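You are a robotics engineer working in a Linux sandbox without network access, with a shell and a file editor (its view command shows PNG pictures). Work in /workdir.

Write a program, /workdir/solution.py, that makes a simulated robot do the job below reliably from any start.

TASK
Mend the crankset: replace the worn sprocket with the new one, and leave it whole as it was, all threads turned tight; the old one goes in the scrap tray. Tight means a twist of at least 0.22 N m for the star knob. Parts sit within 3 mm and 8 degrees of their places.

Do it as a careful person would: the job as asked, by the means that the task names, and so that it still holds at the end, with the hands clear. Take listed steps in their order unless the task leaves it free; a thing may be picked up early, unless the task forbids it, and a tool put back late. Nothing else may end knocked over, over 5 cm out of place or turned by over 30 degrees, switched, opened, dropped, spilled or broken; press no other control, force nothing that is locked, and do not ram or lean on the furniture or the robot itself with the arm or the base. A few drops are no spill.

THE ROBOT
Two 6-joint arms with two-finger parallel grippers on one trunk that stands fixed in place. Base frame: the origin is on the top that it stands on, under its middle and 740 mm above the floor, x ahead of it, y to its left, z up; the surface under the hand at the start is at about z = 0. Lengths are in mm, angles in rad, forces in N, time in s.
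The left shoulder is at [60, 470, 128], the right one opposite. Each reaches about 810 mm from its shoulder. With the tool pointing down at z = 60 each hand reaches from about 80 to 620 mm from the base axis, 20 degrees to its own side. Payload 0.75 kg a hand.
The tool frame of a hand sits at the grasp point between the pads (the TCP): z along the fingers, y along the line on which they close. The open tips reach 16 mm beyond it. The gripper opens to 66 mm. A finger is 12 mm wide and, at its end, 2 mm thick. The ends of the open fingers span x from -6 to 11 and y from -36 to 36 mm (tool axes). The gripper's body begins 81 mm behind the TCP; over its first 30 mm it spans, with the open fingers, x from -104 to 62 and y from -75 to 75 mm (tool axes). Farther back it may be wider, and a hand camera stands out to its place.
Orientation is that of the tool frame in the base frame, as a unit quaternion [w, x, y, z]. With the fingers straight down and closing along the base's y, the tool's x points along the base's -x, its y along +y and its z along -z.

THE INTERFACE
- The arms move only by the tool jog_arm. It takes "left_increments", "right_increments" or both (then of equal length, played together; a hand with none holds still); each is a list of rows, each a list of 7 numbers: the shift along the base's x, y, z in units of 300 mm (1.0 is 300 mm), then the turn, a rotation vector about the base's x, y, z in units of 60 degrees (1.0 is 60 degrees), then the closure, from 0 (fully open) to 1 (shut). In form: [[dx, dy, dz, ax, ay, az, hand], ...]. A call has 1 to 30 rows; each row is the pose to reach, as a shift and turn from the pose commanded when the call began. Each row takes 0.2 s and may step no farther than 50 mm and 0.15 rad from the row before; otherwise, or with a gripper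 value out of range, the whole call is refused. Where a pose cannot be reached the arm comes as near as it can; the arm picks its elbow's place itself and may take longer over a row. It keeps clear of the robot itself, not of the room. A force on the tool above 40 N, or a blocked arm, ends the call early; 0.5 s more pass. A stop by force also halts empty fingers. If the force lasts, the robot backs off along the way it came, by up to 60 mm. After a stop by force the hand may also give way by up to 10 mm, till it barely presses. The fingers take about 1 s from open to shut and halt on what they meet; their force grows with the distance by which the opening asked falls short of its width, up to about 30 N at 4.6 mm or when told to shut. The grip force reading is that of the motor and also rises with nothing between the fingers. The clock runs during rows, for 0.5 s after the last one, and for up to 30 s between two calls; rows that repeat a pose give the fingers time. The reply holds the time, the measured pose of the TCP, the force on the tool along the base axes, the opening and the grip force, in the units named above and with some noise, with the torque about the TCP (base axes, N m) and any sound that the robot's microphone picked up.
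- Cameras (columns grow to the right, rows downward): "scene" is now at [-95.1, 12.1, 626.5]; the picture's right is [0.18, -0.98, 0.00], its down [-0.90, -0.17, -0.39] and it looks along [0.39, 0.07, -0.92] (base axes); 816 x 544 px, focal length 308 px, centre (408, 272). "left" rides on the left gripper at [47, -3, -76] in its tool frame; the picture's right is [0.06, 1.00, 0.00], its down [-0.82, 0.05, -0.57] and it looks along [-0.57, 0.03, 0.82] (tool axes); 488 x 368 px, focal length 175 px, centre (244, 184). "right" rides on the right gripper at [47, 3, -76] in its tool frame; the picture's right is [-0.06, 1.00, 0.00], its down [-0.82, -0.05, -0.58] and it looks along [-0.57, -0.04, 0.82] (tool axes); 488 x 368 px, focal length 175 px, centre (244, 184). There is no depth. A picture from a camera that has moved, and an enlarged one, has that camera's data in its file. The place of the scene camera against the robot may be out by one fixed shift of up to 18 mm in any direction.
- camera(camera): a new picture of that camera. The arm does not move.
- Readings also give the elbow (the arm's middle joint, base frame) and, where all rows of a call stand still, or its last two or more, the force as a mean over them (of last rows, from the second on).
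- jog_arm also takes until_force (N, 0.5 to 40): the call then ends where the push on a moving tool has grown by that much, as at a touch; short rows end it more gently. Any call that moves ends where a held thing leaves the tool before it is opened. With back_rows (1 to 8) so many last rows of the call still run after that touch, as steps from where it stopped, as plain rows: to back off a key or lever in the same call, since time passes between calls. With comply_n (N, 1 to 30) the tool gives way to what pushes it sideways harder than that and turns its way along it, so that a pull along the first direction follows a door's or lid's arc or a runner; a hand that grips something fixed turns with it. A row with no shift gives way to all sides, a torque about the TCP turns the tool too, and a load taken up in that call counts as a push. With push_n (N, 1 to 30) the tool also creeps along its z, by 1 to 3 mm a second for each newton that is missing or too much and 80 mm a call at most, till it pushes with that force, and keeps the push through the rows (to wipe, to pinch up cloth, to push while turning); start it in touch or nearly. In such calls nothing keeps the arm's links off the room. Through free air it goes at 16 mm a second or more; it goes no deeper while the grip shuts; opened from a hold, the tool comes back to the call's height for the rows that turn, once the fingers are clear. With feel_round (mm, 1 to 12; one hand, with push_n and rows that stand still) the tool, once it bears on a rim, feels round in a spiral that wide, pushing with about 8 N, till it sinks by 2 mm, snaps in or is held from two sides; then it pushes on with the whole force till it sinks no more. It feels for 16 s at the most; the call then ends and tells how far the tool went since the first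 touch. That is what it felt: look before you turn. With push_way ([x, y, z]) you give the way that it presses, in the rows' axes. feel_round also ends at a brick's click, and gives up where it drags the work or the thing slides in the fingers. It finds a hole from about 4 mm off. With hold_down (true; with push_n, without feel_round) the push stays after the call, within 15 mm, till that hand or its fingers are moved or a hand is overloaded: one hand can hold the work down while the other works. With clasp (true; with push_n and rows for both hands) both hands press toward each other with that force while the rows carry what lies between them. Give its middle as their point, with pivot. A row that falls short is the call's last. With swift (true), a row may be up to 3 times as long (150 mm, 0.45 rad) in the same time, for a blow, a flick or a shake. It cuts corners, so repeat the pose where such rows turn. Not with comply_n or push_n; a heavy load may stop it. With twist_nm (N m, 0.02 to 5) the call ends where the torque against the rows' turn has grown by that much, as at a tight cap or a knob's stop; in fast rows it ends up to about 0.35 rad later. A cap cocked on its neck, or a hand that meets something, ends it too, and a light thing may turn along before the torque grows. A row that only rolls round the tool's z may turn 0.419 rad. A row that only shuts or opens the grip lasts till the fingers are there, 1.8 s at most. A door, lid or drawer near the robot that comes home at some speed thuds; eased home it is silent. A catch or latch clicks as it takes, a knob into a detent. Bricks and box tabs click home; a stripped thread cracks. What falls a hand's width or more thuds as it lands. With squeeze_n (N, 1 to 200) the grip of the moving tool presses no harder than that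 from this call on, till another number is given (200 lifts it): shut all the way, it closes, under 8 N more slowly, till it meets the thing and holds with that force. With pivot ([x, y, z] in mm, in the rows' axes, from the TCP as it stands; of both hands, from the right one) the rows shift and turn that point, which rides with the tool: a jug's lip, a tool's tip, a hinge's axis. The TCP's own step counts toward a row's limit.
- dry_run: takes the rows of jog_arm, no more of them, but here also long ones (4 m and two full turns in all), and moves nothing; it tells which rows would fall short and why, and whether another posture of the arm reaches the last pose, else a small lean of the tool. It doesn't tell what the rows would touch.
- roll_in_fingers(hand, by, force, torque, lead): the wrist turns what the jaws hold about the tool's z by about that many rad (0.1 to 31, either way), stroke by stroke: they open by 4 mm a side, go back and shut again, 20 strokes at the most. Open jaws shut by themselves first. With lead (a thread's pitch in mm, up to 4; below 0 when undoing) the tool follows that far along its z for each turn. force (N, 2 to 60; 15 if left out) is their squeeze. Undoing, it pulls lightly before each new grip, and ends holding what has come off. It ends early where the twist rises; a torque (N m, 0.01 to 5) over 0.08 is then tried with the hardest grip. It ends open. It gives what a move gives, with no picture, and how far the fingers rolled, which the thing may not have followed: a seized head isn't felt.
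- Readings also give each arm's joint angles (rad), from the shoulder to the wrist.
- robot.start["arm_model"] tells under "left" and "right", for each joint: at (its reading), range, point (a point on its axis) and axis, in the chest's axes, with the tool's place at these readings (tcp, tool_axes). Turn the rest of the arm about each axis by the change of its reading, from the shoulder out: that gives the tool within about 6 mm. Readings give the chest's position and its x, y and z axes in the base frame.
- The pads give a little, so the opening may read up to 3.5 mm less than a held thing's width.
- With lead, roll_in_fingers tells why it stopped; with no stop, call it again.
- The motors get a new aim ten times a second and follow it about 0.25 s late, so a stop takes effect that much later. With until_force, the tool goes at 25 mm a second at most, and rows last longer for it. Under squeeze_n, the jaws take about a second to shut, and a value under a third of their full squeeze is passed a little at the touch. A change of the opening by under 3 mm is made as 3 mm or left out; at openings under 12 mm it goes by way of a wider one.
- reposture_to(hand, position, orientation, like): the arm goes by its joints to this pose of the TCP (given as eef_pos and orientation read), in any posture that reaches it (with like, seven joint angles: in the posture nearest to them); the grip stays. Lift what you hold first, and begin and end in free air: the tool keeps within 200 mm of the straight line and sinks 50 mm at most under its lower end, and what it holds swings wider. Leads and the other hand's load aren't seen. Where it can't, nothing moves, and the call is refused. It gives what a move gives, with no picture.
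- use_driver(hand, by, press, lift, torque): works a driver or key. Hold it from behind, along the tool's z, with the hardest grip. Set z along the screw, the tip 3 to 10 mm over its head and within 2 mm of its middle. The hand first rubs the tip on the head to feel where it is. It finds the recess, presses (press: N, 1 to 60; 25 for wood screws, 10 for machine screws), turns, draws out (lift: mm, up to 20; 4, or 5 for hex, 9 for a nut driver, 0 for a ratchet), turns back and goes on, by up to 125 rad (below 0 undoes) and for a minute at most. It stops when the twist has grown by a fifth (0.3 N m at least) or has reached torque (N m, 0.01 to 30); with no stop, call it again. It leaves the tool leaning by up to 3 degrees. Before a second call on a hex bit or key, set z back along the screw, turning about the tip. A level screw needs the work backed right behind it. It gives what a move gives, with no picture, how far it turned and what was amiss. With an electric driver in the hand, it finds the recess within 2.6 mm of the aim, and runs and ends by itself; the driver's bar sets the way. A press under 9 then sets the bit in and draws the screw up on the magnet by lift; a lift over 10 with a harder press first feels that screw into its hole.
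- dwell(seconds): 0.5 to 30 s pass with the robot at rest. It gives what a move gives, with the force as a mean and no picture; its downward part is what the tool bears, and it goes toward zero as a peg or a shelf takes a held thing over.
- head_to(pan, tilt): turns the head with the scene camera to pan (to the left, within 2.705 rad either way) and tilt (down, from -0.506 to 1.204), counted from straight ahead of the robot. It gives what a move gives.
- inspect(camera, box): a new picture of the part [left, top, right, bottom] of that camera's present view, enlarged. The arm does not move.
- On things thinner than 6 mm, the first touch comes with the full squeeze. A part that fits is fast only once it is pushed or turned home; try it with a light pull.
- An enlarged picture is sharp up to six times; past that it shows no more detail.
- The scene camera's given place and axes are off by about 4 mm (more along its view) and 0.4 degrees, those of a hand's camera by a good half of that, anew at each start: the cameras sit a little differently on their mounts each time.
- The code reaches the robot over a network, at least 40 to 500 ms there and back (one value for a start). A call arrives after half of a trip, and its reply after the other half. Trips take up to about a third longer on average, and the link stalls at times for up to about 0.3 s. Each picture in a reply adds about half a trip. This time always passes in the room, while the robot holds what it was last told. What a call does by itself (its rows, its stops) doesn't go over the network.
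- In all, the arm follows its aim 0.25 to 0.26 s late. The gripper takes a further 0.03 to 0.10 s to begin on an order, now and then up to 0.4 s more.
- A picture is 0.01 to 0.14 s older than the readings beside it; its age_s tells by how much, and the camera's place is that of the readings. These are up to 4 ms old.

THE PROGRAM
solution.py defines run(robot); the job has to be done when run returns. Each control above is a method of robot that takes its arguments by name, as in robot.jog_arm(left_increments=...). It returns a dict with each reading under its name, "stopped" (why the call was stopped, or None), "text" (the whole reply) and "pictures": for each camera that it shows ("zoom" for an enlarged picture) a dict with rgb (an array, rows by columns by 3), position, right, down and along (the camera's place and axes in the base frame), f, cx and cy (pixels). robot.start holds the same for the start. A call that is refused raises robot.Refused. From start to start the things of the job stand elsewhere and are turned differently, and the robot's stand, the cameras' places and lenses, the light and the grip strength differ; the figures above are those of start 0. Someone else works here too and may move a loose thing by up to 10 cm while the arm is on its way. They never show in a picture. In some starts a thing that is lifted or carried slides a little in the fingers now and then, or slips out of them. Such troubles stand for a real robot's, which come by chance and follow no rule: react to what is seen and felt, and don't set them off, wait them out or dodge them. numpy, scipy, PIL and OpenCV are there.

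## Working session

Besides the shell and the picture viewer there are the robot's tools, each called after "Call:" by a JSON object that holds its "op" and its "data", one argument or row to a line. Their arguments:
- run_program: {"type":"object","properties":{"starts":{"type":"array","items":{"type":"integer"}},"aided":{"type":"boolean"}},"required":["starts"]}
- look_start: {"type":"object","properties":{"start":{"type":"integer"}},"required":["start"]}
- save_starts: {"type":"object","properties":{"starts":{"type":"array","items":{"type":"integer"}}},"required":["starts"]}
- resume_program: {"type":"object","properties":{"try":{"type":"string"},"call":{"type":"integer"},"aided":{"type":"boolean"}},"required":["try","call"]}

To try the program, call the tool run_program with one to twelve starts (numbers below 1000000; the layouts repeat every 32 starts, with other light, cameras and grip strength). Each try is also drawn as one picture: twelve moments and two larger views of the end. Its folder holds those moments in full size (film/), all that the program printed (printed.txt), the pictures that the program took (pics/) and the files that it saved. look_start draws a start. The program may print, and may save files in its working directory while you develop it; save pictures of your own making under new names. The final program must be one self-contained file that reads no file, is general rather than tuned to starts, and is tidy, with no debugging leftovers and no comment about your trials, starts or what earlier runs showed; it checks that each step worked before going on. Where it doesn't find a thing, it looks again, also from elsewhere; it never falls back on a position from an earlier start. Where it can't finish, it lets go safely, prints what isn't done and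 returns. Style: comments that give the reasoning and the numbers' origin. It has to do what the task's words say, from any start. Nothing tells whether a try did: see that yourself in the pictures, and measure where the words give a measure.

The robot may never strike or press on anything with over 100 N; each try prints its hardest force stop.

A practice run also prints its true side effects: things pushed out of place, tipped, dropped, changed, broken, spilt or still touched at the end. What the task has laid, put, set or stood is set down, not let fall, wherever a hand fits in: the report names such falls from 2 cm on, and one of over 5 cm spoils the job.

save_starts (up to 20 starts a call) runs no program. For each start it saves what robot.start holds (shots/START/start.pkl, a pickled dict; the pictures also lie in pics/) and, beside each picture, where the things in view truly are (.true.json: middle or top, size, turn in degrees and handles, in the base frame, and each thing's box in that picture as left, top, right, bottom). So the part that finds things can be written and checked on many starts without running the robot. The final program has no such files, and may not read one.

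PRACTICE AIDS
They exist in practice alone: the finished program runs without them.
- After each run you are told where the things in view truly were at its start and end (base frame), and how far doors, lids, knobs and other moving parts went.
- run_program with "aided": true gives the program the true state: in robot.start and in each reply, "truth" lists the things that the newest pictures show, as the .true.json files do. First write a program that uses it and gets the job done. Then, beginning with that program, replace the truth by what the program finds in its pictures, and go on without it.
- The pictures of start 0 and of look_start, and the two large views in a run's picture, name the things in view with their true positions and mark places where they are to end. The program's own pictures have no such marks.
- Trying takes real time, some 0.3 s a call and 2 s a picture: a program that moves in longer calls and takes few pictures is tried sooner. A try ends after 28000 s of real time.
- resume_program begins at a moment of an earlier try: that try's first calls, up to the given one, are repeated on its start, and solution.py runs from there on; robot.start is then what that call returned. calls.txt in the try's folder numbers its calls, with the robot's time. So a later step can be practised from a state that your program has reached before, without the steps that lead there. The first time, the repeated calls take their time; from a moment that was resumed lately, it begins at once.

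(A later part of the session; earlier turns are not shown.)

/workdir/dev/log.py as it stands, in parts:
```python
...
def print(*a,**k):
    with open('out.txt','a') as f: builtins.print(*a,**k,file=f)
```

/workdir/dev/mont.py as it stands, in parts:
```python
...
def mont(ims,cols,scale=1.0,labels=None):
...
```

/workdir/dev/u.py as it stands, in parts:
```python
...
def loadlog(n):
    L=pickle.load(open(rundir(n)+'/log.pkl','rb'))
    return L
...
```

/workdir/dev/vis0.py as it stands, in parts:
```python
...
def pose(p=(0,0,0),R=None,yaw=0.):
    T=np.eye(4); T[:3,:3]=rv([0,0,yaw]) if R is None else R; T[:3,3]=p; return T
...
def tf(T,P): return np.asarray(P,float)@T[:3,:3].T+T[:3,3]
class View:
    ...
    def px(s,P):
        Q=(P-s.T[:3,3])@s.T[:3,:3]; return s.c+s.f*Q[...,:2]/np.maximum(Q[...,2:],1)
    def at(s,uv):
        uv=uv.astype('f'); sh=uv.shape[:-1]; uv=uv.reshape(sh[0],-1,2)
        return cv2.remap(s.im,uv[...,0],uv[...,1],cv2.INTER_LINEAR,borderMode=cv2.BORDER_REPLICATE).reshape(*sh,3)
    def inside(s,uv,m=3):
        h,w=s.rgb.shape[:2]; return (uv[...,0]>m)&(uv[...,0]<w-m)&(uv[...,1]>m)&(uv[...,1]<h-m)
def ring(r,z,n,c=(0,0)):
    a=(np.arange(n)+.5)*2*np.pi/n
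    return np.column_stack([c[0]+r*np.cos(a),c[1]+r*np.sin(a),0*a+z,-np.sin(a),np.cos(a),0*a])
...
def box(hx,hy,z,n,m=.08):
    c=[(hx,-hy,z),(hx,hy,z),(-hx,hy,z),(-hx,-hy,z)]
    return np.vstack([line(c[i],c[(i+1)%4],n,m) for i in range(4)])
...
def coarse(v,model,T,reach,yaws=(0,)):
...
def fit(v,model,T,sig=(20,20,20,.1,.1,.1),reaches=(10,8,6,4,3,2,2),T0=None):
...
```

```bash
cd /workdir && cat dev/t7.py dev/t8.py dev/u.py dev/mont.py
```

```text
from ba import *
L=loadlog(10)
def V(k):
    v=View(pic(L[k])); v.T=L[k][3]['T']; return v
def P2(v): return dict(rgb=v.rgb,position=v.T[:3,3],right=v.T[:3,0],down=v.T[:3,1],along=v.T[:3,2],f=v.f,cx=v.c[0]+.5,cy=v.c[1]+.5)
def whole(eye):
    E=np.vstack([box(50,70,8,40,.02)]+[ring(7.3,53,14,(a*22,b*22)) for a in (1,-1) for b in (1,-1)])
    return E[~hidden(E[:,:3],eye,SOL)]
if __name__=='__main__':
  ims=[];lab=[]
  for z in (104,114):
    for k in (168,195,197,201,217):
        v=V(k); T,i=fit(v,whole,L[k][3]['P']); v.T=inv(T)@v.T
        ims.append(rect(P2(v),(0,0),z,16,.1,1.6,2)); lab.append(f'{z} {v.T[:3,3].round()}')
  for k,z,h in ((146,26,32),(140,26,32),(192,16,32),(282,3,64),(186,13,128)):
        v=V(k); v.T=inv(L[k][3]['P'])@v.T; ims.append(rect(P2(v),(0,0),z,h,h/160,1.9,10)); lab.append(f'{z} {v.T[:3,3].round()}')
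  cv2.imwrite('m.png',mont(ims,5,1,lab))
from t7 import *
def polar(r,a):
    x=lambda a:np.column_stack([r(a)*np.cos(a),r(a)*np.sin(a),0*a]); t=x(a+1e-4)-x(a-1e-4)
    return np.hstack([x(a),t/np.linalg.norm(t,axis=1,keepdims=True)])
def sil(eye,E,prof):
    n=np.column_stack([E[:,4],-E[:,3]]); ins,z=np.array(prof,float).T
    k=((((E[:,:2]-eye[:2])*n).sum(1)[:,None]-ins)/(eye[2]-z)).argmax(1)
    return np.column_stack([E[:,:2]-n*ins[k,None],z[k],E[:,3:]])
def thru(eye,E,h,z):
    t=(z-E[:,2])/(eye[2]-E[:,2]); return (abs(E[:,:2]+t[:,None]*(eye[:2]-E[:,:2]))<h-.4).all(1)
def cat(*a): return np.vstack([x[0] if type(x)==tuple else x for x in a]),np.concatenate([x[1] if type(x)==tuple else np.ones(len(x),bool) for x in a])
def spacer(eye,p):
    B=box(p['h'],p['h'],0,8,.15)
    return cat(box(p['h'],p['h'],18,10,.15),(B,thru(eye,B,p['h'],18)),sil(eye,ring(p['r'],0,48),[(p['c'],0),(0,p['c']),(0,18-p['c']),(p['c'],18)]))
def knob(eye,p):
    O=polar(lambda a:p['r']+p['a']*np.cos(6*a)+p['b']*np.cos(12*a),np.arange(90)*2*np.pi/90)
    return cat(sil(eye,O,[(p['i0'],p['z0']-2),(0,p['z0']),(0,p['z1']),(p['i1'],p['z1']+1.5)]))
def crank(eye,p):
    B=box(p['h'],p['h'],0,8,.15); R=sil(eye,ring(p['r'],0,48),[(.6,0),(0,.6),(0,15.4),(.6,16)])
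    S=sil(eye,np.vstack([line((18,-p['w'],0),(85,-p['w'],0),16),line((85,p['w'],0),(18,p['w'],0),16)]),[(0,p['z0']),(0,p['z1'])])
    return cat(box(p['h'],p['h'],16,10,.15),(B,thru(eye,B,p['h'],16)),R,S)
def worn(eye,p):
    H=np.vstack([sil(eye,ring(p['rh'],0,20,(a*p['d'],b*p['d']))*[1,1,1,-1,-1,1],[(0,0),(0,p['t'])]) for a in (1,-1) for b in (1,-1)])
    return cat((H,~hidden(H[:,:3],eye,[(0,0,17,0,21)])),box(p['h'],p['h'],21,10,.15),ring(p['r'],20.6,40))
def new(eye,p):
    a=(np.arange(24)[:,None]+np.array([-.26,-.17,0,.17,.26,.5])).ravel()*np.pi/12
    r=lambda a:np.interp(abs((a*12/np.pi+.5)%1-.5),[0,p['u0'],p['u1'],.5],[p['r1'],p['r1'],p['r2'],p['r0']])
    return cat(worn(eye,p),sil(eye,polar(r,a),[(0,0),(0,p['t'])]))
def blind(v,k):
    if k is None: return
    g=L[k][3]['gap']/2-.7; m=np.zeros(v.rgb.shape[:2],'uint8')
    for s in (1,-1):
        P=np.array([(7,s*g,17),(7,s*(g+6),17),(17,s*(g+27),-33),(17,s*90,-40),(-28,s*90,-50),(-29,s*(g+7),-50),(-3.5,s*g,17)])
        cv2.fillPoly(m,[np.round(v.px(tf(L[k][3]['H'],P))).astype('i')],1)
    old=v.inside; h,w=m.shape
    v.inside=lambda uv:old(uv)&(m[np.clip(uv[:,1],0,h-1).astype(int),np.clip(uv[:,0],0,w-1).astype(int)]==0)
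ims=[]
def go(gen,par,free,ks):
    items=[]
    for k,T in ks:
        v=V(k) if k else View(loadpic(rundir(4)+'/pics/006_zoom.png')); blind(v,k); m=mod(gen,par); T1=coarse(v,m,T,25 if k else 70,np.radians([-3,0,3])); T1,i=fit(v,m,T1,sig=[9,9,9,.02,.02,.1],reaches=(6,4,3,2)); items.append([v,gen,T1,np.array([9,9,2,.005,.005,.1] if k else [30,30,30,.005,.005,.1]),T])
        if k==173: items[-1][3]=np.array([9,9,9,.1,.1,.1])
    par=ba(items,par,free,(4,3,2,2))
    for j,it in enumerate(items):
        T,i=fit(it[0],mod(gen,par),it[2],reaches=(2,2)); print('  ',round(i['q'],2),T[:3,3]-it[4][:3,3],np.degrees(lg(T[:3,:3]@it[4][:3,:3].T)))
        if j in (0,len(items)-1): ims.append(draw(it[0],i,1)[:368,:488])
d=np.radians
go(spacer,dict(h=6.4,r=13,c=.6),['h','c'],[(k,pose((145,-281,0),yaw=d(-82))) for k in (237,239,241,243)]+[(224,pose((148,-138,170)))])
go(knob,dict(r=20.3,a=1.7,b=0,z0=17,z1=25,i0=2,i1=1),['r','a','b','z0','z1','i1'],[(k,pose((216,-272,0),yaw=d(-49+30))) for k in (140,142,144,146)]+[(k,pose((148,-139,105))) for k in (11,13,15,17) if L[k][0]=='inspect']+[(129,pose((148,-139,170),yaw=d(-20)))])
go(crank,dict(h=6.4,r=14,w=9,z0=4,z1=12),['h','w','z1'],[(k,pose((210,-9,0),yaw=d(-179))) for k in (186,188,190,192)]+[(173,pose((148,-139,177),yaw=np.pi)@pose(R=rv([0,.17,0])))])
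go(worn,dict(h=6.4,r=15.7,d=21.92,rh=7.4,t=3),['h','r','rh','t'],[(k,pose((292,-364,0))) for k in (282,)]+[(269,pose((148,-138,168)))])
go(new,dict(h=6.4,r=15.7,d=21.92,rh=7.4,t=3,u0=.08,u1=.35,r1=52,r2=46,r0=45),['h','r','rh','t','u0','u1','r1','r0'],[(None,pose((19,-202,0),yaw=d(-49)))])
cv2.imwrite('m.png',mont(ims,3))
import numpy as np, cv2, json, pickle, sys, glob
sys.path.insert(0,'/workdir/dev')
from mont import mont
np.set_printoptions(suppress=True,linewidth=170,precision=3)
def loadpic(path):
    d=json.load(open(path.replace('.png','.json')))
    d={k:(np.array(v) if isinstance(v,list) else v) for k,v in d.items()}
    d['rgb']=cv2.imread(path)[:,:,::-1].copy(); return d
def rundir(n):
    n=str(n).split('_'); return glob.glob(f'/workdir/runs/{int(n[0]):03d}_'+('*' if len(n)==1 else '*[a-z]'+n[1]))[0]
def loadlog(n):
    L=pickle.load(open(rundir(n)+'/log.pkl','rb'))
    return L
def pic(e):
    p=dict(list(e[2]['pictures'].values())[0]); p['rgb']=cv2.imdecode(p['rgb'],1); return p
def rect(p,c,z,half,res,gain=1,grid=10):
    n=int(2*half/res); u=(np.arange(n)+.5)*res-half
    X,Y=np.meshgrid(c[0]+u,c[1]-u); P=np.stack([X,Y,0*X+z],-1)-p['position']
    d=P@p['along']; mx=p['cx']+p['f']*(P@p['right'])/d-.5; my=p['cy']+p['f']*(P@p['down'])/d-.5
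    im=cv2.remap(p['rgb'][:,:,::-1],mx.astype('f'),my.astype('f'),cv2.INTER_CUBIC)
    im=np.clip(im*float(gain),0,255).astype('uint8')
    if grid:
        for a in np.arange(-(half//grid)*grid,half,grid):
            for b in np.arange(-(half//grid)*grid,half,grid):
                cv2.circle(im,(int((a+half)/res),int((b+half)/res)),2 if a==0 or b==0 else 1,(0,255,0),-1)
    return im
import sys,cv2,numpy as np
def mont(ims,cols,scale=1.0,labels=None):
    out=[]
    h=max(i.shape[0] for i in ims); w=max(i.shape[1] for i in ims)
    for k,i in enumerate(ims):
        if i.ndim==2: i=cv2.cvtColor(i,cv2.COLOR_GRAY2BGR)
        c=np.zeros((h,w,3),np.uint8); c[:i.shape[0],:i.shape[1]]=i
        c=cv2.resize(c,None,fx=scale,fy=scale,interpolation=cv2.INTER_AREA if scale<1 else cv2.INTER_CUBIC)
        if labels: cv2.putText(c,str(labels[k]),(4,16),0,0.5,(0,255,255),1)
        out.append(c)
    while len(out)%cols: out.append(np.zeros_like(out[0]))
    return np.vstack([np.hstack(out[i:i+cols]) for i in range(0,len(out),cols)])
if __name__=='__main__':
    o,cols,sc=sys.argv[1],int(sys.argv[2]),float(sys.argv[3])
    fs=sys.argv[4:]
    cv2.imwrite(o,mont([cv2.imread(f) for f in fs],cols,sc,[f[-24:] for f in fs]))
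```

```bash
cd /workdir && ls start0/pics runs/010_start0 runs/010_start0/pics | head -80; cat shots/0/pics/000_scene.true.json | head -c 3000; cat runs/010_start0/out.txt | head -80
```

```text
runs/010_start0:
calls.txt
film
film.png
log.pkl
out.txt
pics
printed.txt
solution.py

runs/010_start0/pics:
000_left.json
000_left.png
000_right.json
000_right.png
000_scene.json
000_scene.png
013_zoom.json
013_zoom.png
016_zoom.json
016_zoom.png
018_zoom.json
018_zoom.png
021_zoom.json
021_zoom.png
023_zoom.json
023_zoom.png
157_zoom.json
157_zoom.png
161_zoom.json
161_zoom.png
173_zoom.json
173_zoom.png
175_zoom.json
175_zoom.png
178_zoom.json
178_zoom.png
180_zoom.json
180_zoom.png
183_zoom.json
183_zoom.png
185_zoom.json
185_zoom.png
188_zoom.json
188_zoom.png
190_zoom.json
190_zoom.png
204_zoom.json
204_zoom.png
209_zoom.json
209_zoom.png
210_right.json
210_right.png
224_zoom.json
224_zoom.png
226_zoom.json
226_zoom.png
228_zoom.json
228_zoom.png
230_zoom.json
230_zoom.png
233_zoom.json
233_zoom.png
236_zoom.json
236_zoom.png
238_zoom.json
238_zoom.png
240_zoom.json
240_zoom.png
257_zoom.json
257_zoom.png
265_zoom.json
265_zoom.png
266_right.json
266_right.png
279_zoom.json
279_zoom.png
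281_zoom.json
281_zoom.png
283_zoom.json
{"time_s": 0.0, "things": [{"name": "new sprocket", "centre": [19.0, -202.0, 11.0], "size": [102.0, 102.0, 21.0], "yaw": -49.0, "tilt": 0, "foot_top_z": [0.0, 21.0], "box": [506, 336, 562, 393]}, {"name": "shaft spacer", "centre": [150.0, -140.0, 80.0], "size": [26.0, 26.0, 18.0], "yaw": -90.0, "tilt": 0, "foot_top_z": [71.0, 89.0], "box": [510, 277, 515, 288]}, {"name": "crank arm", "centre": [102.0, -140.0, 122.0], "size": [124.0, 28.0, 66.0], "yaw": -180.0, "tilt": 0, "foot_top_z": [89.0, 155.0], "box": [512, 274, 538, 337]}, {"name": "star knob", "centre": [150.0, -140.0, 119.0], "size": [42.0, 42.0, 28.0], "yaw": -90.0, "tilt": 0, "foot_top_z": [105.0, 133.0], "box": [514, 258, 539, 284]}, {"name": "worn sprocket", "centre": [150.0, -140.0, 61.0], "size": [102.0, 102.0, 21.0], "yaw": -90.0, "tilt": 0, "foot_top_z": [50.0, 71.0], "box": [486, 261, 541, 312]}, {"name": "scrap tray", "top": [130.0, 260.0, 4.0], "size": [150.0, 140.0], "yaw": -90.0}, {"name": "sealed grease tub", "centre": [520.0, -420.0, 30.0], "size": [86.0, 86.0, 60.0], "yaw": -103.0, "tilt": 0, "foot_top_z": [0.0, 60.0], "box": [612, 145, 663, 188]}, {"name": "scrap tray", "centre": [130.0, 260.0, 16.0], "size": [160.0, 150.0, 32.0], "yaw": -90.0, "tilt": 0, "foot_top_z": [0.0, 32.0], "box": [267, 229, 362, 309]}]}sync [ -3.17  -8.83 -21.2    7.35] [  0.88 -15.08   3.33  -1.45 -10.65   0.84]
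seat [-0.21 -0.24 -0.01] 0.9135802469135802
cal 0.9861111111111112 [ 0.37  0.02 -0.25  0.55 -0.12  2.35] [ 0.46 -0.26 -0.02] [ 147.27 -138.55   -0.1 ]
  reach 4 [-0.2  0.9 -0.4  0.2 -0.2  0.1]
  reach 4 [-0.1  0.7  0.2 -0.  -0.1  0.2]
0 40.5 [ 0.6 -0.9 -0.2 -0.6 -0.1 -0.4] [ -1.5 -10.9  -0.1] [ 0.45  0.42 -0.09]
1 40.5 [ 0.2 -1.7 -0.3 -1.2 -0.3 -0.1] [ -2.5 -11.7   8.7] [ 0.31 -0.01 -0.05]
2 40.5 [ 0.3 -1.3 -0.6 -1.   0.  -0.6] [ -1.9 -11.5   8.2] [ 0.24  0.05 -0.09]
  reach 0 [-0.1 -0.1  0.5  0.3 -0.  -0.2]
3 40.5 [ 1.6  0.1  0.8  0.6  0.  -0.8] [ 4.1 11.7  0.5] [ 0.24  0.45 -0.07]
4 39.6 [ 2.5  1.8  0.8  1.2 -0.2 -0.7] [ 5.1 15.1 -5.2] [ 0.12  0.22 -0.04]
5 39.6 [ 2.   1.2  0.7  0.9 -0.2 -0.9] [ 3.9 12.3 -0.6] [ 0.13  0.23 -0.01]
  reach 2 [-0.2  0.4 -0.4  0.1  0.1 -0.1]
6 39.3 [ 0.9 -0.5 -1.  -0.7  0.3 -0.6] [-2.4 -8.6 -0.4] [ 0.31 -0.09 -0.03]
7 39.3 [ 0.7 -0.8 -1.1 -0.8  0.2 -1. ] [-1.8 -7.2  7.2] [ 0.2  -0.1  -0.07]
8 39.6 [ 0.6 -1.  -1.1 -1.   0.3 -0.7] [ -4.1 -11.3   9.6] [ 0.13 -0.19 -0.06]
  reach 4 [-0.6  0.1  0.3 -0.  -0.1  0.3]
9 39.6 [ 0.7 -0.7  0.8 -0.2 -0.1 -0.4] [ 0.2 -3.  -0.4] [ 0.22 -0.04 -0.06]
10 39.6 [-0.1 -2.   1.7 -0.5 -0.1 -0.6] [-0.7 -6.6  0.3] [ 0.33  0.36 -0.09]
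11 39.6 [ 0.7 -1.   1.3 -0.2 -0.2 -0.2] [ 0.8 -3.9 -0.5] [ 0.18  0.06 -0.05]
  reach 2 [-0.1 -0.  -0.9 -0.1  0.2 -0.1]
12 39.6 [ 0.4 -0.9 -0.2 -0.6  0.3 -0.5] [ -2.5 -13.    0.7] [ 0.28  0.04 -0.1 ]
13 39.6 [ 0.4 -1.3 -0.3 -0.7  0.3 -0.6] [ -3.4 -15.   -0.2] [ 0.2  -0.04 -0.04]
14 39.9 [ 0.2 -1.8 -1.2 -0.9  0.3 -0.5] [ -3.3 -13.3   8.4] [ 0.05 -0.3  -0.05]
  reach 1 [ 0.6  0.4  0.3  0.1 -0.1 -0.1]
15 39.9 [ 0.6 -0.9  0.2 -0.5 -0.1 -0.6] [ -3.3 -14.4   0. ] [ 0.27  0.2  -0.03]
16 39.9 [ 0.1 -1.8 -1.2 -1.  -0.  -0.5] [ -3.7 -13.2   7.2] [ 0.16 -0.21 -0.11]
  pull 0.29778746568794645 [  0.38  -1.26 -26.84]
17 39.9 [-0.1 -1.9 -1.2 -1.2 -0.  -0.3] [ -3.2 -13.6   8.9] [ 0.08 -0.3  -0.09]
  pull 0.2967784173296195 [  0.35  -1.35 -26.99]
  reach 0 [-0.2 -0.   0.4  0.3  0.2 -0.3]
18 39.9 [ 1.1 -1.   0.3  0.1  0.3 -0.4] [ 3.  10.5 -0.3] [ 0.04 -0.01  0.01]
  pull 5.291557727822919 [ 0.08 -0.94 -5.8 ]
[([150.0, -140.0, 132.0], 10.0, 1)]
[([148.0, -139.0, 184.0], -50.0, 1)] 39.9
  reach 4 [-0.3  0.  -0.1  0.1 -0.   0. ]
put [-0.07  0.23  1.53  0.19 -0.04  0.23] [0.05 0.85 8.37] 39.9
  reach 2 [-0.1  0.3  0.9  0.2  0.  -0.4]
  reach 4 [ 0.9  3.5  3.3  0.6 -0.2 -1.2]
grip crank 17.4 [ 0.93  1.04  3.47 -0.08 -0.24 -1.9 ] [-1.54 -6.26 -0.96]
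   up [ 1.2  0.   0.9 -0.3 -0.1  0.1] [-0.58 -1.47 -2.23] 17.1
   up [-0.8  1.5  1.1  0.  -0.1  0.2] [ 0.27 -0.38 -6.61] 17.1
   up [ 0.2  1.7  1.1  0.   0.  -0.1] [-0.73 -0.44 -6.41] 17.1
[{'name': 'crank arm', 'centre': [97.0, -138.0, 193.0], 'size': [124.0, 28.0, 66.0], 'yaw': 180.0, 'tilt': 10, 'foot_top_z': [150.0, 237.0]}]
  reach 4 [-0.2 -0.8  1.9 -0.1  0.1 -0.3]
put [ 0.2   0.77  7.96  0.4  -0.59  0.6 ] [-0.45 -3.26 23.99] 17.1
  reach 4 [ 1.   1.1  1.7  0.2 -0.3 -0.6]
  reach 4 [ 0.9  0.7  0.4  0.2 -0.1 -0.2]
grip spacer 24.6 [ 0.96  0.56  0.92  0.06 -0.06 -0.21] [-0.74 -1.37 -1.06]
   up [ 1.  -0.5 -1.4 -0.  -0.1  0.2] [ 0.96  0.   -6.12] 24.6
   up [ 0.7  0.1 -0.9 -0.  -0.1  0.2] [ 0.3  -0.91 -6.13] 24.6
   up [ 1.2  0.2 -0.8 -0.  -0.2  0.2] [ 0.27 -0.76 -5.92] 24.6
   up [ 0.8  0.4 -1.2  0.1 -0.1  0.2] [-0.24 -0.87 -6.38] 24.6
   up [ 0.9  0.5 -0.   0.2 -0.1  0.1] [-0.37 -0.69 -5.94] 24.6
[{'name': 'shaft spacer', 'centre': [150.0, -139.0, 179.0], 'size': [26.0, 26.0, 18.0], 'yaw': -90.0, 'tilt': 0, 'foot_top_z': [170.0, 188.0]}]
  reach 4 [-1.9  0.3 -0.3 -0.3  0.1  0.3]
put [-0.29  0.31  2.87  0.2  -0.17  0.1 ] [-2.26 -2.92 19.19] 24.6
  reach 2 [ 0.3 -0.3 -0.3  0.1 -0.1  0. ]
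  reach 0 [ 0.   0.6 -0.4  0.1 -0.1  0.1]
grip worn 31.2 [-0.28  0.28 -1.41 -0.17 -0.08 -0.35] [0.96 1.52 5.06]
   up [ 0.2 -0.1 -2.4 -0.4  0.   0. ] [-2.69  0.5  -9.43] 31.2
   up [ 0.1 -0.  -2.1 -0.4  0.  -0.1] [-3.23 -0.66 -8.92] 31.2
   up [ 0.2 -0.1 -2.7 -0.3  0.1  0. ] [-2.7   0.29 -9.6 ] 31.2
   up [-0.  -0.5 -1.5 -0.3  0.1 -0.2] [-1.74  0.02 -8.86] 31.2
   up [ 1.  -0.3 -1.3 -0.3 -0.2  0.2] [-0.22 -0.53 -8.34] 31.2
   up [ 0.5  0.7 -1.6 -0.4 -0.  -0.1] [ 0.33 -0.76 -7.95] 31.2
   up [ 0.8  0.5 -1.3 -0.4  0.1  0.5] [-0.37 -0.11 -7.87] 31.2
[{'name': 'worn sprocket', 'centre': [150.0, -138.0, 179.0], 'size': [102.0, 102.0, 21.0], 'yaw': -90.0, 'tilt': 0, 'foot_top_z': [168.0, 190.0]}]
  reach 4 [-0.2 -0.2  0.9  0.1  0.2  0.1]
put [-3.2  -3.88  0.29 -0.75  0.04 -0.  ] [-1.21 -1.48 13.2 ] 31.2
```

View /workdir/start0/pics/000_scene.png

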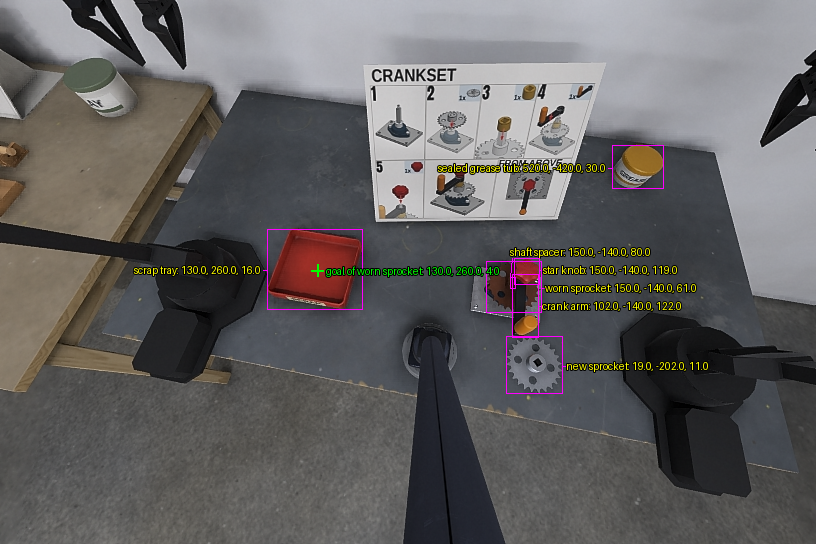

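```bash
cd /workdir && cat > dev/lay.py <<'E'
import json,pickle,numpy as np
for s in range(32):
    t={}
    for x in json.load(open(f'/workdir/shots/{s}/pics/000_scene.true.json'))['things']:
        if 'centre' in x: t[x['name']]=x
    st=pickle.load(open(f'/workdir/shots/{s}/start.pkl','rb'))
    f=lambda n:(f"{t[n]['centre'][0]:5.0f},{t[n]['centre'][1]:5.0f},{t[n]['yaw']:5.0f}" if n in t else '        -        ')
    print(s,'|',f('star knob'),'|',f('crank arm'),'|',f('new sprocket'),'|',f('scrap tray'),'|',f('sealed grease tub'),st['head pan, tilt'],round(st['pictures']['scene']['f']),[k for k in t if k not in('star knob','crank arm','new sprocket','scrap tray','sealed grease tub','worn sprocket','shaft spacer')])
E
python3 dev/lay.py; python3 dev/mont.py dev/m.png 3 0.7 $(for s in 1 2 3 4 5 8 12 15 9; do echo shots/$s/pics/000_scene.png; done)
```

```text
0 |   150, -140,  -90 |   102, -140, -180 |    19, -202,  -49 |   130,  260,  -90 |   520, -420, -103 [0.185, 1.166] 308 []
1 |    50,  240,   90 |    98,  240,    0 |   156,   -9,   86 |         -         |         -         [0.115, 1.121] 323 []
2 |    50,  240,   90 |    98,  240,    0 |   154,   80, -145 |         -         |         -         [0.41, 1.201] 308 []
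3 |    50,  240,   90 |    98,  240,    0 |   186,  177, -108 |         -         |         -         [0.333, 1.201] 338 []
4 |   100,  190,   90 |   148,  190,    0 |   165,   46, -145 |   120, -210,   90 |         -         [0.073, 1.04] 326 []
5 |   100,  240,   90 |   148,  240,    0 |   194,   68,   98 |         -         |         -         [0.0, 1.183] 375 []
6 |   100,  190,   90 |   148,  190,    0 |   152,   24,  152 |   120, -210,   90 |         -         [0.136, 1.185] 418 []
7 |   100,  140,   90 |   148,  140,    0 |   230,    0,  -85 |   120, -260,   90 |         -         [-0.229, 1.148] 314 []
8 |   150, -240,  -90 |   102, -240, -180 |   149,  -34,  -82 |         -         |         -         [-0.384, 1.159] 385 []
9 |     0,  190,   90 |    48,  190,    0 |   154,  240,  -67 |         -         |         -         [0.007, 1.201] 420 []
10 |    50,  240,   90 |    98,  240,    0 |   159,   72,   16 |         -         |         -         [0.049, 1.14] 313 []
11 |   100,  190,   90 |   148,  190,    0 |   256,  109, -153 |   120, -210,   90 |         -         [-0.305, 1.201] 368 []
12 |   150, -240,  -90 |   102, -240, -180 |   210,  -30,  -37 |         -         |   520, -520, -103 [-0.408, 1.065] 354 ['leaflet']
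13 |   100,  190,   90 |   148,  190,    0 |   192,    0, -111 |   120, -210,   90 |         -         [-0.222, 1.201] 314 []
14 |     0,  240,   90 |    48,  240,    0 |   133,  122,  -93 |         -         |         -         [-0.129, 1.201] 390 []
15 |   150, -240,  -90 |   102, -240, -180 |    23, -168,  -89 |         -         |   520, -520, -103 [-0.005, 1.201] 389 []
16 |   100,  190,   90 |   148,  190,    0 |   207,  100,  -23 |   120, -210,   90 |         -         [-0.075, 0.977] 307 []
17 |   150, -240,  -90 |   102, -240, -180 |   139,  -41, -119 |         -         |   520, -520, -103 [-0.377, 1.199] 361 ['leaflet']
18 |    50,  240,   90 |    98,  240,    0 |   162,   35,  159 |         -         |         -         [-0.185, 1.201] 336 []
19 |    50,  240,   90 |    98,  240,    0 |   189,    8, -146 |         -         |         -         [0.037, 1.098] 345 []
20 |   150,  140,   90 |   198,  140,    0 |   270,   16,  -78 |         -         |         -         [0.33, 0.927] 352 []
21 |   150, -140,  -90 |   102, -140, -180 |    14, -177, -138 |         -         |   520, -420, -103 [0.014, 1.201] 345 []
22 |    50,  140,   90 |    98,  140,    0 |   175,  262,   28 |    70, -260,   90 |         -         [-0.197, 1.201] 388 []
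23 |    50,  240,   90 |    98,  240,    0 |   199,   68,  108 |         -         |         -         [0.124, 1.201] 363 []
24 |     0,  240,   90 |    48,  240,    0 |   121,  117,  -93 |         -         |         -         [-0.194, 1.201] 345 []
25 |     0,  190,   90 |    48,  190,    0 |   138,   18,   79 |         -         |         -         [-0.099, 1.201] 382 []
26 |    50,  240,   90 |    98,  240,    0 |   141,   72,    4 |         -         |         -         [0.045, 1.178] 334 []
27 |     0,  140,   90 |    48,  140,    0 |   146,  124,  -66 |         -         |         -         [-0.101, 1.201] 380 []
28 |    50,  190,   90 |    98,  190,    0 |   133,   59,   43 |         -         |         -         [0.164, 1.08] 366 []
29 |   150,  240,   90 |   198,  240,    0 |   172,   66,   40 |         -         |         -         [0.112, 1.07] 382 []
30 |   150, -240,  -90 |   102, -240, -180 |    -1, -170,   96 |         -         |   520, -520, -103 [0.044, 1.169] 424 ['leaflet']
31 |    50,  240,   90 |    98,  240,    0 |   193,  118,  150 |         -         |         -         [-0.182, 1.126] 354 []
```

View /workdir/dev/m.png

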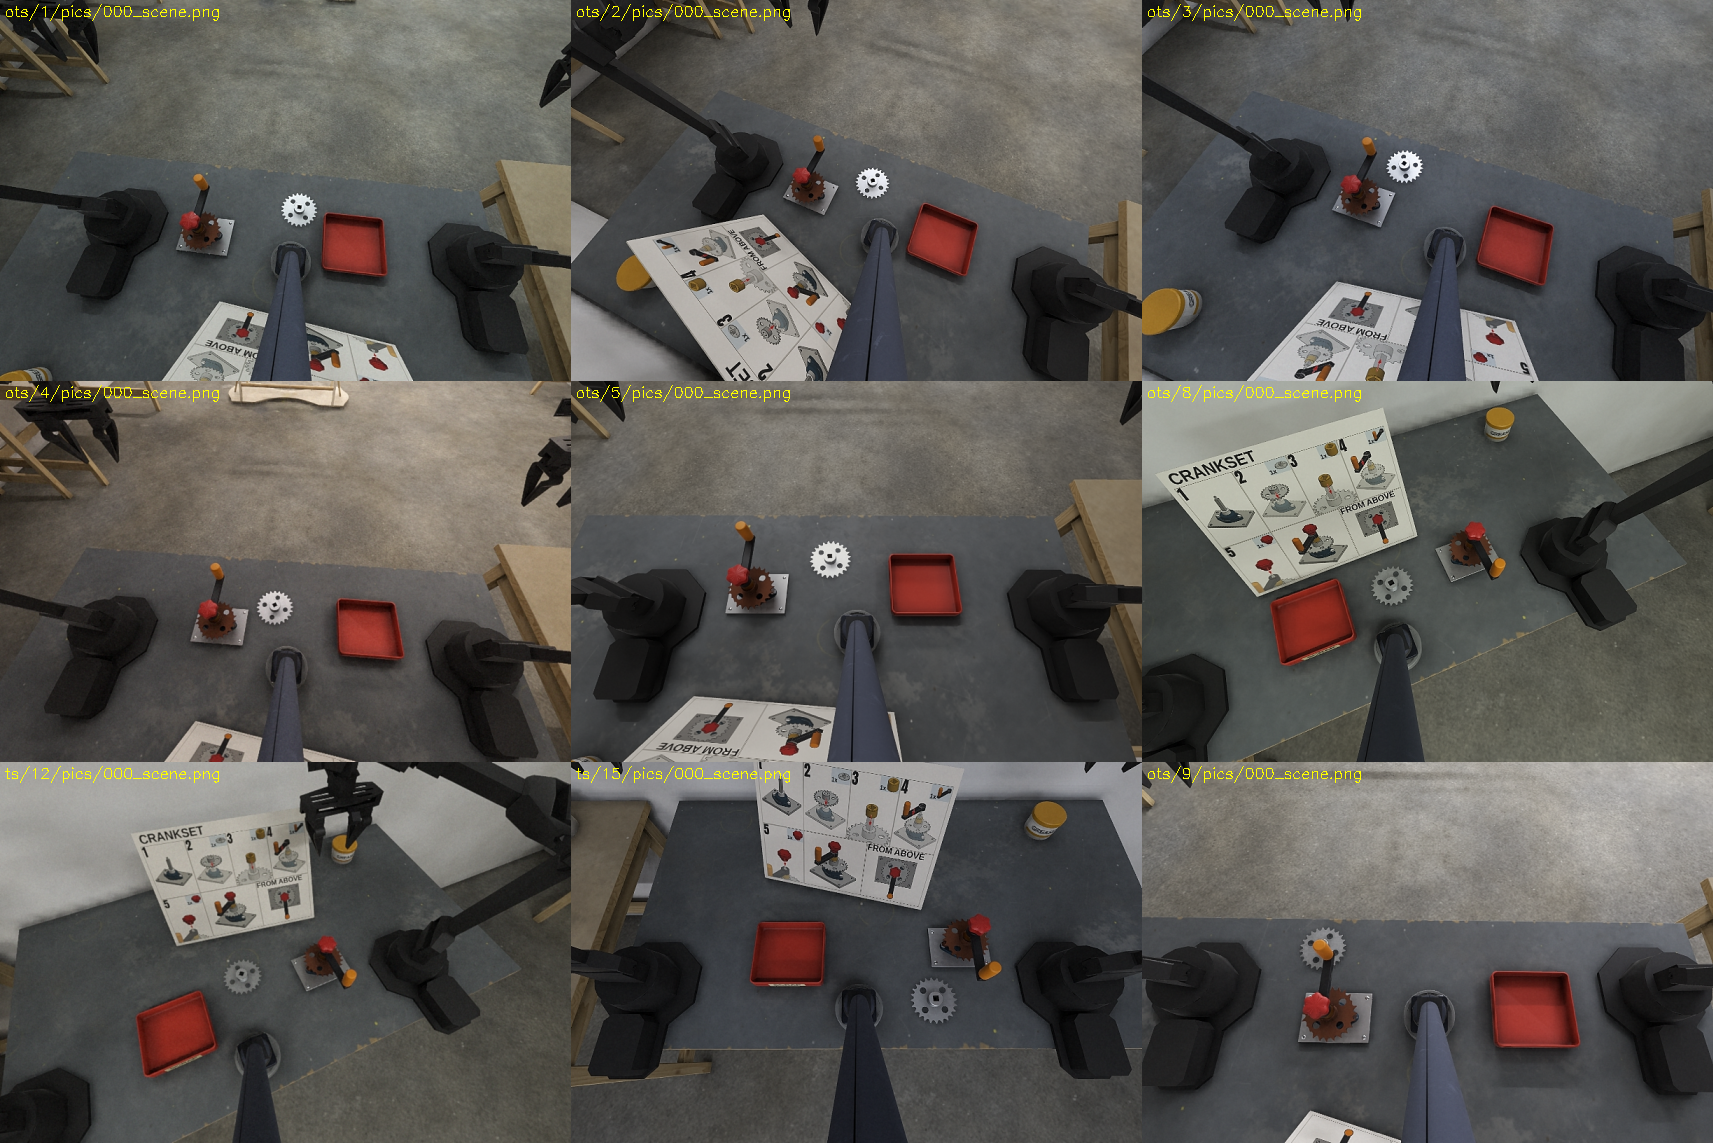

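```bash
cd /workdir && ls runs/010_start0/film runs/008_start1/film; python3 dev/mont.py dev/m.png 2 1.0 $(ls runs/010_start0/film/* | sed -n '3p;8p;10p') $(ls runs/008_start1/film/* | sed -n '6p')
```

```text
runs/008_start1/film:
00_0s.png
01_11s.png
02_19s.png
03_34s.png
04_41s.png
05_56s.png
06_63s.png
07_78s.png
08_83s.png
09_226s.png
10_290s.png
11_378s.png

runs/010_start0/film:
00_0s.png
01_31s.png
02_57s.png
03_89s.png
04_114s.png
05_143s.png
06_179s.png
07_222s.png
08_277s.png
09_364s.png
10_452s.png
11_544s.png
```

View /workdir/dev/m.png

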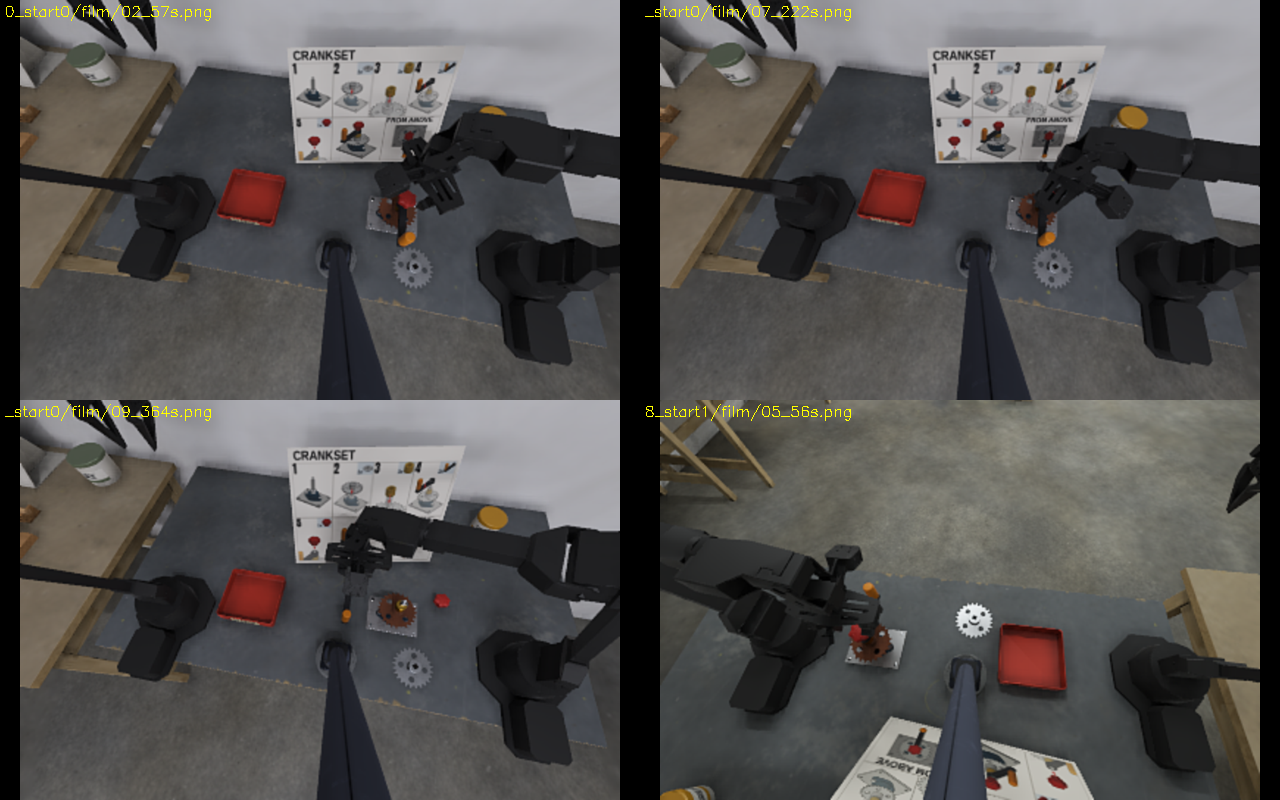

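```bash
cd /workdir && python3 dev/mont.py dev/m.png 3 1.0 runs/010_start0/pics/{210_right,209_zoom,266_right,265_zoom,161_zoom,224_zoom,257_zoom,281_zoom,238_zoom}.png; ls runs/010_start0/pics | grep png | tail -22 | tr '\n' ' '; cat dev/ba.py
```

```text
228_zoom.png 230_zoom.png 233_zoom.png 236_zoom.png 238_zoom.png 240_zoom.png 257_zoom.png 265_zoom.png 266_right.png 279_zoom.png 281_zoom.png 283_zoom.png 285_zoom.png 288_zoom.png 291_zoom.png 293_zoom.png 295_zoom.png 303_zoom.png 313_zoom.png 314_right.png 327_zoom.png 329_zoom.png from u import *; from vis0 import *
from scipy.optimize import least_squares
def ba(items,par,free,rounds=(5,3,2,2)):
    # items: [view, gen(eye,par)->(E,vis), T, sig(optional), T0]
    par=dict(par)
    for reach in rounds:
        obs=[]
        for it in items:
            v,gen,T=it[:3]; eye=tf(inv(T),v.T[:3,3]); E,vis=gen(eye,par); P,uv,n,t=project(v,T,E); vis=vis&v.inside(uv)
            d,g=edges_near(v,uv,n,t,reach); vis&=g>0
            obs.append((eye,vis,(uv+d[:,None]*n)[vis],n[vis],np.sqrt(np.minimum(g[vis]/.4,1))))
        def mk(x,k):
            T=items[k][2].copy(); y=x[len(free)+6*k:][:6]; T[:3,3]+=y[:3]; T[:3,:3]=rv(y[3:]/100)@T[:3,:3]; return T
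        def res(x):
            p=dict(par); 
            for i,f in enumerate(free): p[f]=par[f]+x[i]
            o=[]
            for k,(it,(eye,vis,tg,n,w)) in enumerate(zip(items,obs)):
                T=mk(x,k); E,_=it[1](eye,p); o.append(w*((tg-it[0].px(tf(T,E[vis,:3])))*n).sum(1))
                if len(it)>3: o.append(np.tile(np.r_[T[:3,3]-it[4][:3,3],lg(T[:3,:3]@it[4][:3,:3].T)]/it[3]*.2,25))
            return np.concatenate(o+[x[:len(free)]*.05])
        s=least_squares(res,np.zeros(len(free)+6*len(items)),loss='cauchy',f_scale=reach*.25,max_nfev=12)
        for k in range(len(items)): items[k][2]=mk(s.x,k)
        for i,f in enumerate(free): par[f]+=s.x[i]
    print({f:round(float(par[f]),2) for f in free},'med',np.median(abs(s.fun)))
    return par
def mod(gen,par):
    def m(eye):
        E,v=gen(eye,par); return E[v]
    return m
```

View /workdir/dev/m.png

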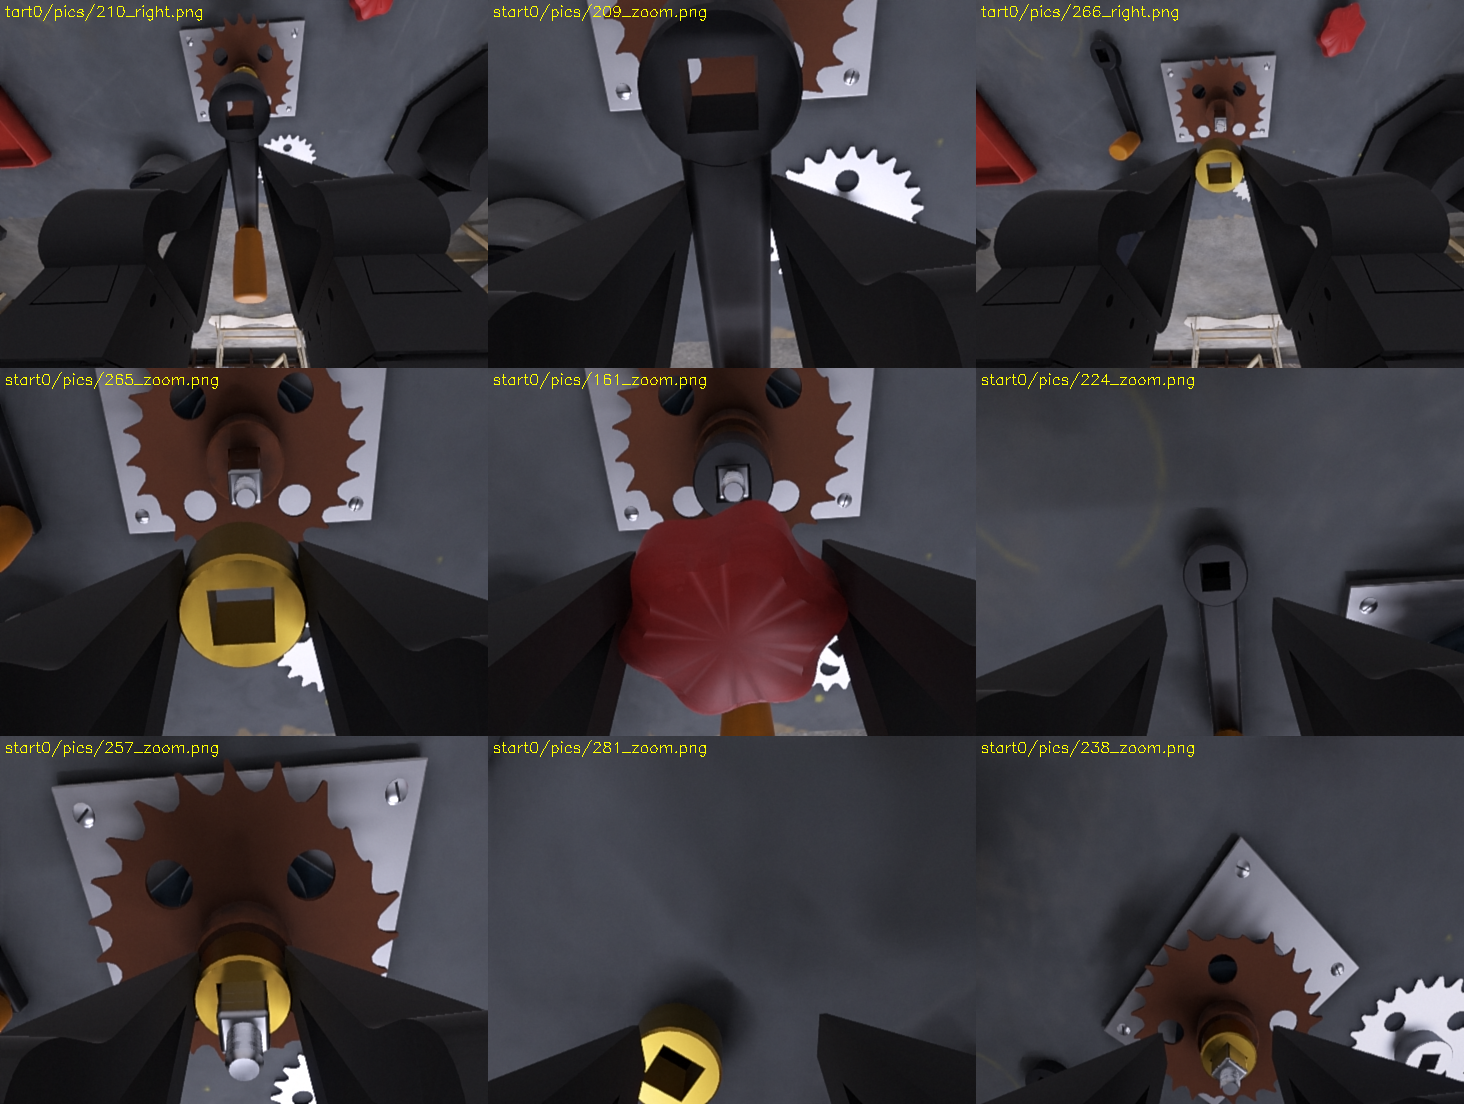

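```bash
cd /workdir/dev && cat > t9.py <<'E'
from u import *; from vis0 import *
R={}
def col(v,P):
    uv=v.px(np.array(P,float)); c=np.array([v.rgb[int(round(y)),int(round(x))] for x,y in uv]).astype(float); return np.log(np.median(c,0)+8)
for s in list(range(36))+[64,65,66,67]:
    t={x['name']:x for x in json.load(open(f'/workdir/shots/{s}/pics/000_scene.true.json'))['things'] if 'centre' in x}
    st=pickle.load(open(f'/workdir/shots/{s}/start.pkl','rb')); v=View(st['pictures']['scene'])
    c=np.array(t['star knob']['centre']); c[2]=0; W=pose(c,yaw=0 if c[1]>0 else np.pi)
    m=lambda e:np.vstack([box(50,70,8,30),ring(20,128,30),ring(11,155,10,(100,0))])
    T=coarse(v,m,W,20); T,i=fit(v,m,T,sig=(20,20,20,.001,.001,.001),reaches=(4,3,2,2)); d=T[:3,3]-W[:3,3]
    bench=col(v,[(x,y,0) for x in range(-40,160,10) for y in range(-360,360,10)])
    o=dict(knob=tf(T,ring(8,131,12)[:,:3]),handle=tf(T,ring(3,140,12,(100,0))[:,:3]),worn=tf(T,ring(41,53,40)[:,:3]),tray=ring(30,4,12,(c[0],c[1]-400*np.sign(c[1])))[:,:3],new=ring(41,3,30,t['new sprocket']['centre'][:2])[:,:3]+d,plate=tf(T,box(46,66,8,5)[:,:3]))
    for k,P in o.items():
        l=col(v,P)-bench; R.setdefault(k,[]).append([l[0]-l[1],l[1]-l[2],l[1]])
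    R.setdefault('bench',[]).append([bench[0]-bench[1],bench[1]-bench[2],bench[1]]); R.setdefault('d',[]).append(d)
for k,x in R.items(): x=np.array(x); print(k,x.mean(0),x.min(0),x.max(0))
L=loadlog(10)
for f,pts in (('265_zoom',[(200,250),(240,170),(100,60),(20,160)]),('161_zoom',[(220,200),(240,280),(240,360)]),('281_zoom',[(210,335),(190,280)]),('224_zoom',[(240,200),(245,290)]),('266_right',[(150,145),(365,30),(135,90),(215,100)])):
    im=cv2.blur(cv2.imread(f'../runs/010_start0/pics/{f}.png')[:,:,::-1],(3,3)).astype(float); b=np.log(np.median(im[:60,400:].reshape(-1,3),0)+8)
    for x,y in pts: l=np.log(im[y,x]+8)-b; print(f,x,y,im[y,x],np.array([l[0]-l[1],l[1]-l[2],l[1]]))
E
python3 t9.py
```

```text
Traceback (most recent call last):
  File "/workdir/dev/t9.py", line 11, in <module>
    bench=col(v,[(x,y,0) for x in range(-40,160,10) for y in range(-360,360,10)])
  File "/workdir/dev/t9.py", line 4, in col
    uv=v.px(np.array(P,float)); c=np.array([v.rgb[int(round(y)),int(round(x))] for x,y in uv]).astype(float); return np.log(np.median(c,0)+8)
                                            ~~~~~^^^^^^^^^^^^^^^^^^^^^^^^^^^^^
IndexError: index 545 is out of bounds for axis 0 with size 544
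```

```bash
cd /workdir/dev && sed -i 's/uv=v.px(np.array(P,float));/uv=v.px(np.array(P,float)); uv=uv[v.inside(uv)];/' t9.py && python3 t9.py
```

```text
knob [ 1.025  0.073 -0.413] [ 0.803  0.017 -0.622] [ 1.199  0.107 -0.134]
handle [0.429 1.018 0.283] [ 0.317  0.673 -0.105] [0.536 1.215 0.574]
worn [ 0.472  0.266 -0.496] [ 0.392  0.214 -0.568] [ 0.55   0.314 -0.397]
tray [ 0.908  0.174 -0.249] [ 0.002 -0.011 -0.565] [1.122 0.257 0.061]
new [-0.053  0.007  0.872] [-0.125 -0.02   0.318] [0.025 0.051 1.237]
plate [0.052 0.024 0.404] [-0.042 -0.019  0.091] [0.148 0.188 0.791]
bench [ 0.05  -0.011  4.364] [-0.029 -0.077  4.111] [0.158 0.042 4.605]
d [-0.755  0.171  8.389] [-14.867 -10.507   0.133] [11.244 11.823 17.376]
265_zoom 200 250 [168. 137.  55.] [0.219 0.941 0.607]
265_zoom 240 170 [52. 38. 19.] [ 0.291  0.641 -0.541]
265_zoom 100 60 [56. 59. 66.] [-0.02   0.009 -0.165]
265_zoom 20 160 [72. 40. 14.] [ 0.536  0.888 -0.498]
161_zoom 220 200 [91. 24. 25.] [ 1.154  0.086 -0.929]
161_zoom 240 280 [103.  45.  49.] [ 0.764  0.044 -0.424]
161_zoom 240 360 [87. 47. 15.] [ 0.572  0.988 -0.387]
281_zoom 210 335 [24. 18. 10.] [ 0.226  0.473 -0.731]
281_zoom 190 280 [32. 25. 12.] [ 0.211  0.606 -0.492]
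224_zoom 240 200 [1. 1. 2.] [ 0.026  0.004 -2.159]
224_zoom 245 290 [69. 69. 78.] [ 0.026 -0.001 -0.013]
266_right 150 145 [109.  59.  16.] [ 0.591  1.14  -0.317]
266_right 365 30 [153.  44.  45.] [ 1.163  0.094 -0.571]
266_right 135 90 [37. 38. 44.] [ 0.011 -0.01  -0.693]
266_right 215 100 [91. 52. 41.] [ 0.534  0.315 -0.427]
```

```bash
cd /workdir/dev && cat > t10.py <<'E'
from u import *; from vis0 import *
ims=[]
for s in list(range(32)):
    st=pickle.load(open(f'/workdir/shots/{s}/start.pkl','rb')); v=View(st['pictures']['scene'])
    X,Y=np.meshgrid(np.arange(420,-260,-3.),np.arange(480,-480,-3.),indexing='ij'); uv=v.px(np.stack([X,Y,0*X],-1))
    im=(v.at(uv)**2-4)*v.inside(uv)[...,None]
    b=np.median(im[(abs(X-60)<100)&(abs(Y)<360)],0); ims.append(np.clip(im/b*110,0,255).astype('uint8')[:,:,::-1])
cv2.imwrite('m.png',mont(ims,6,1,list(range(32))))
E
python3 t10.py
```

```text
(no output)
```

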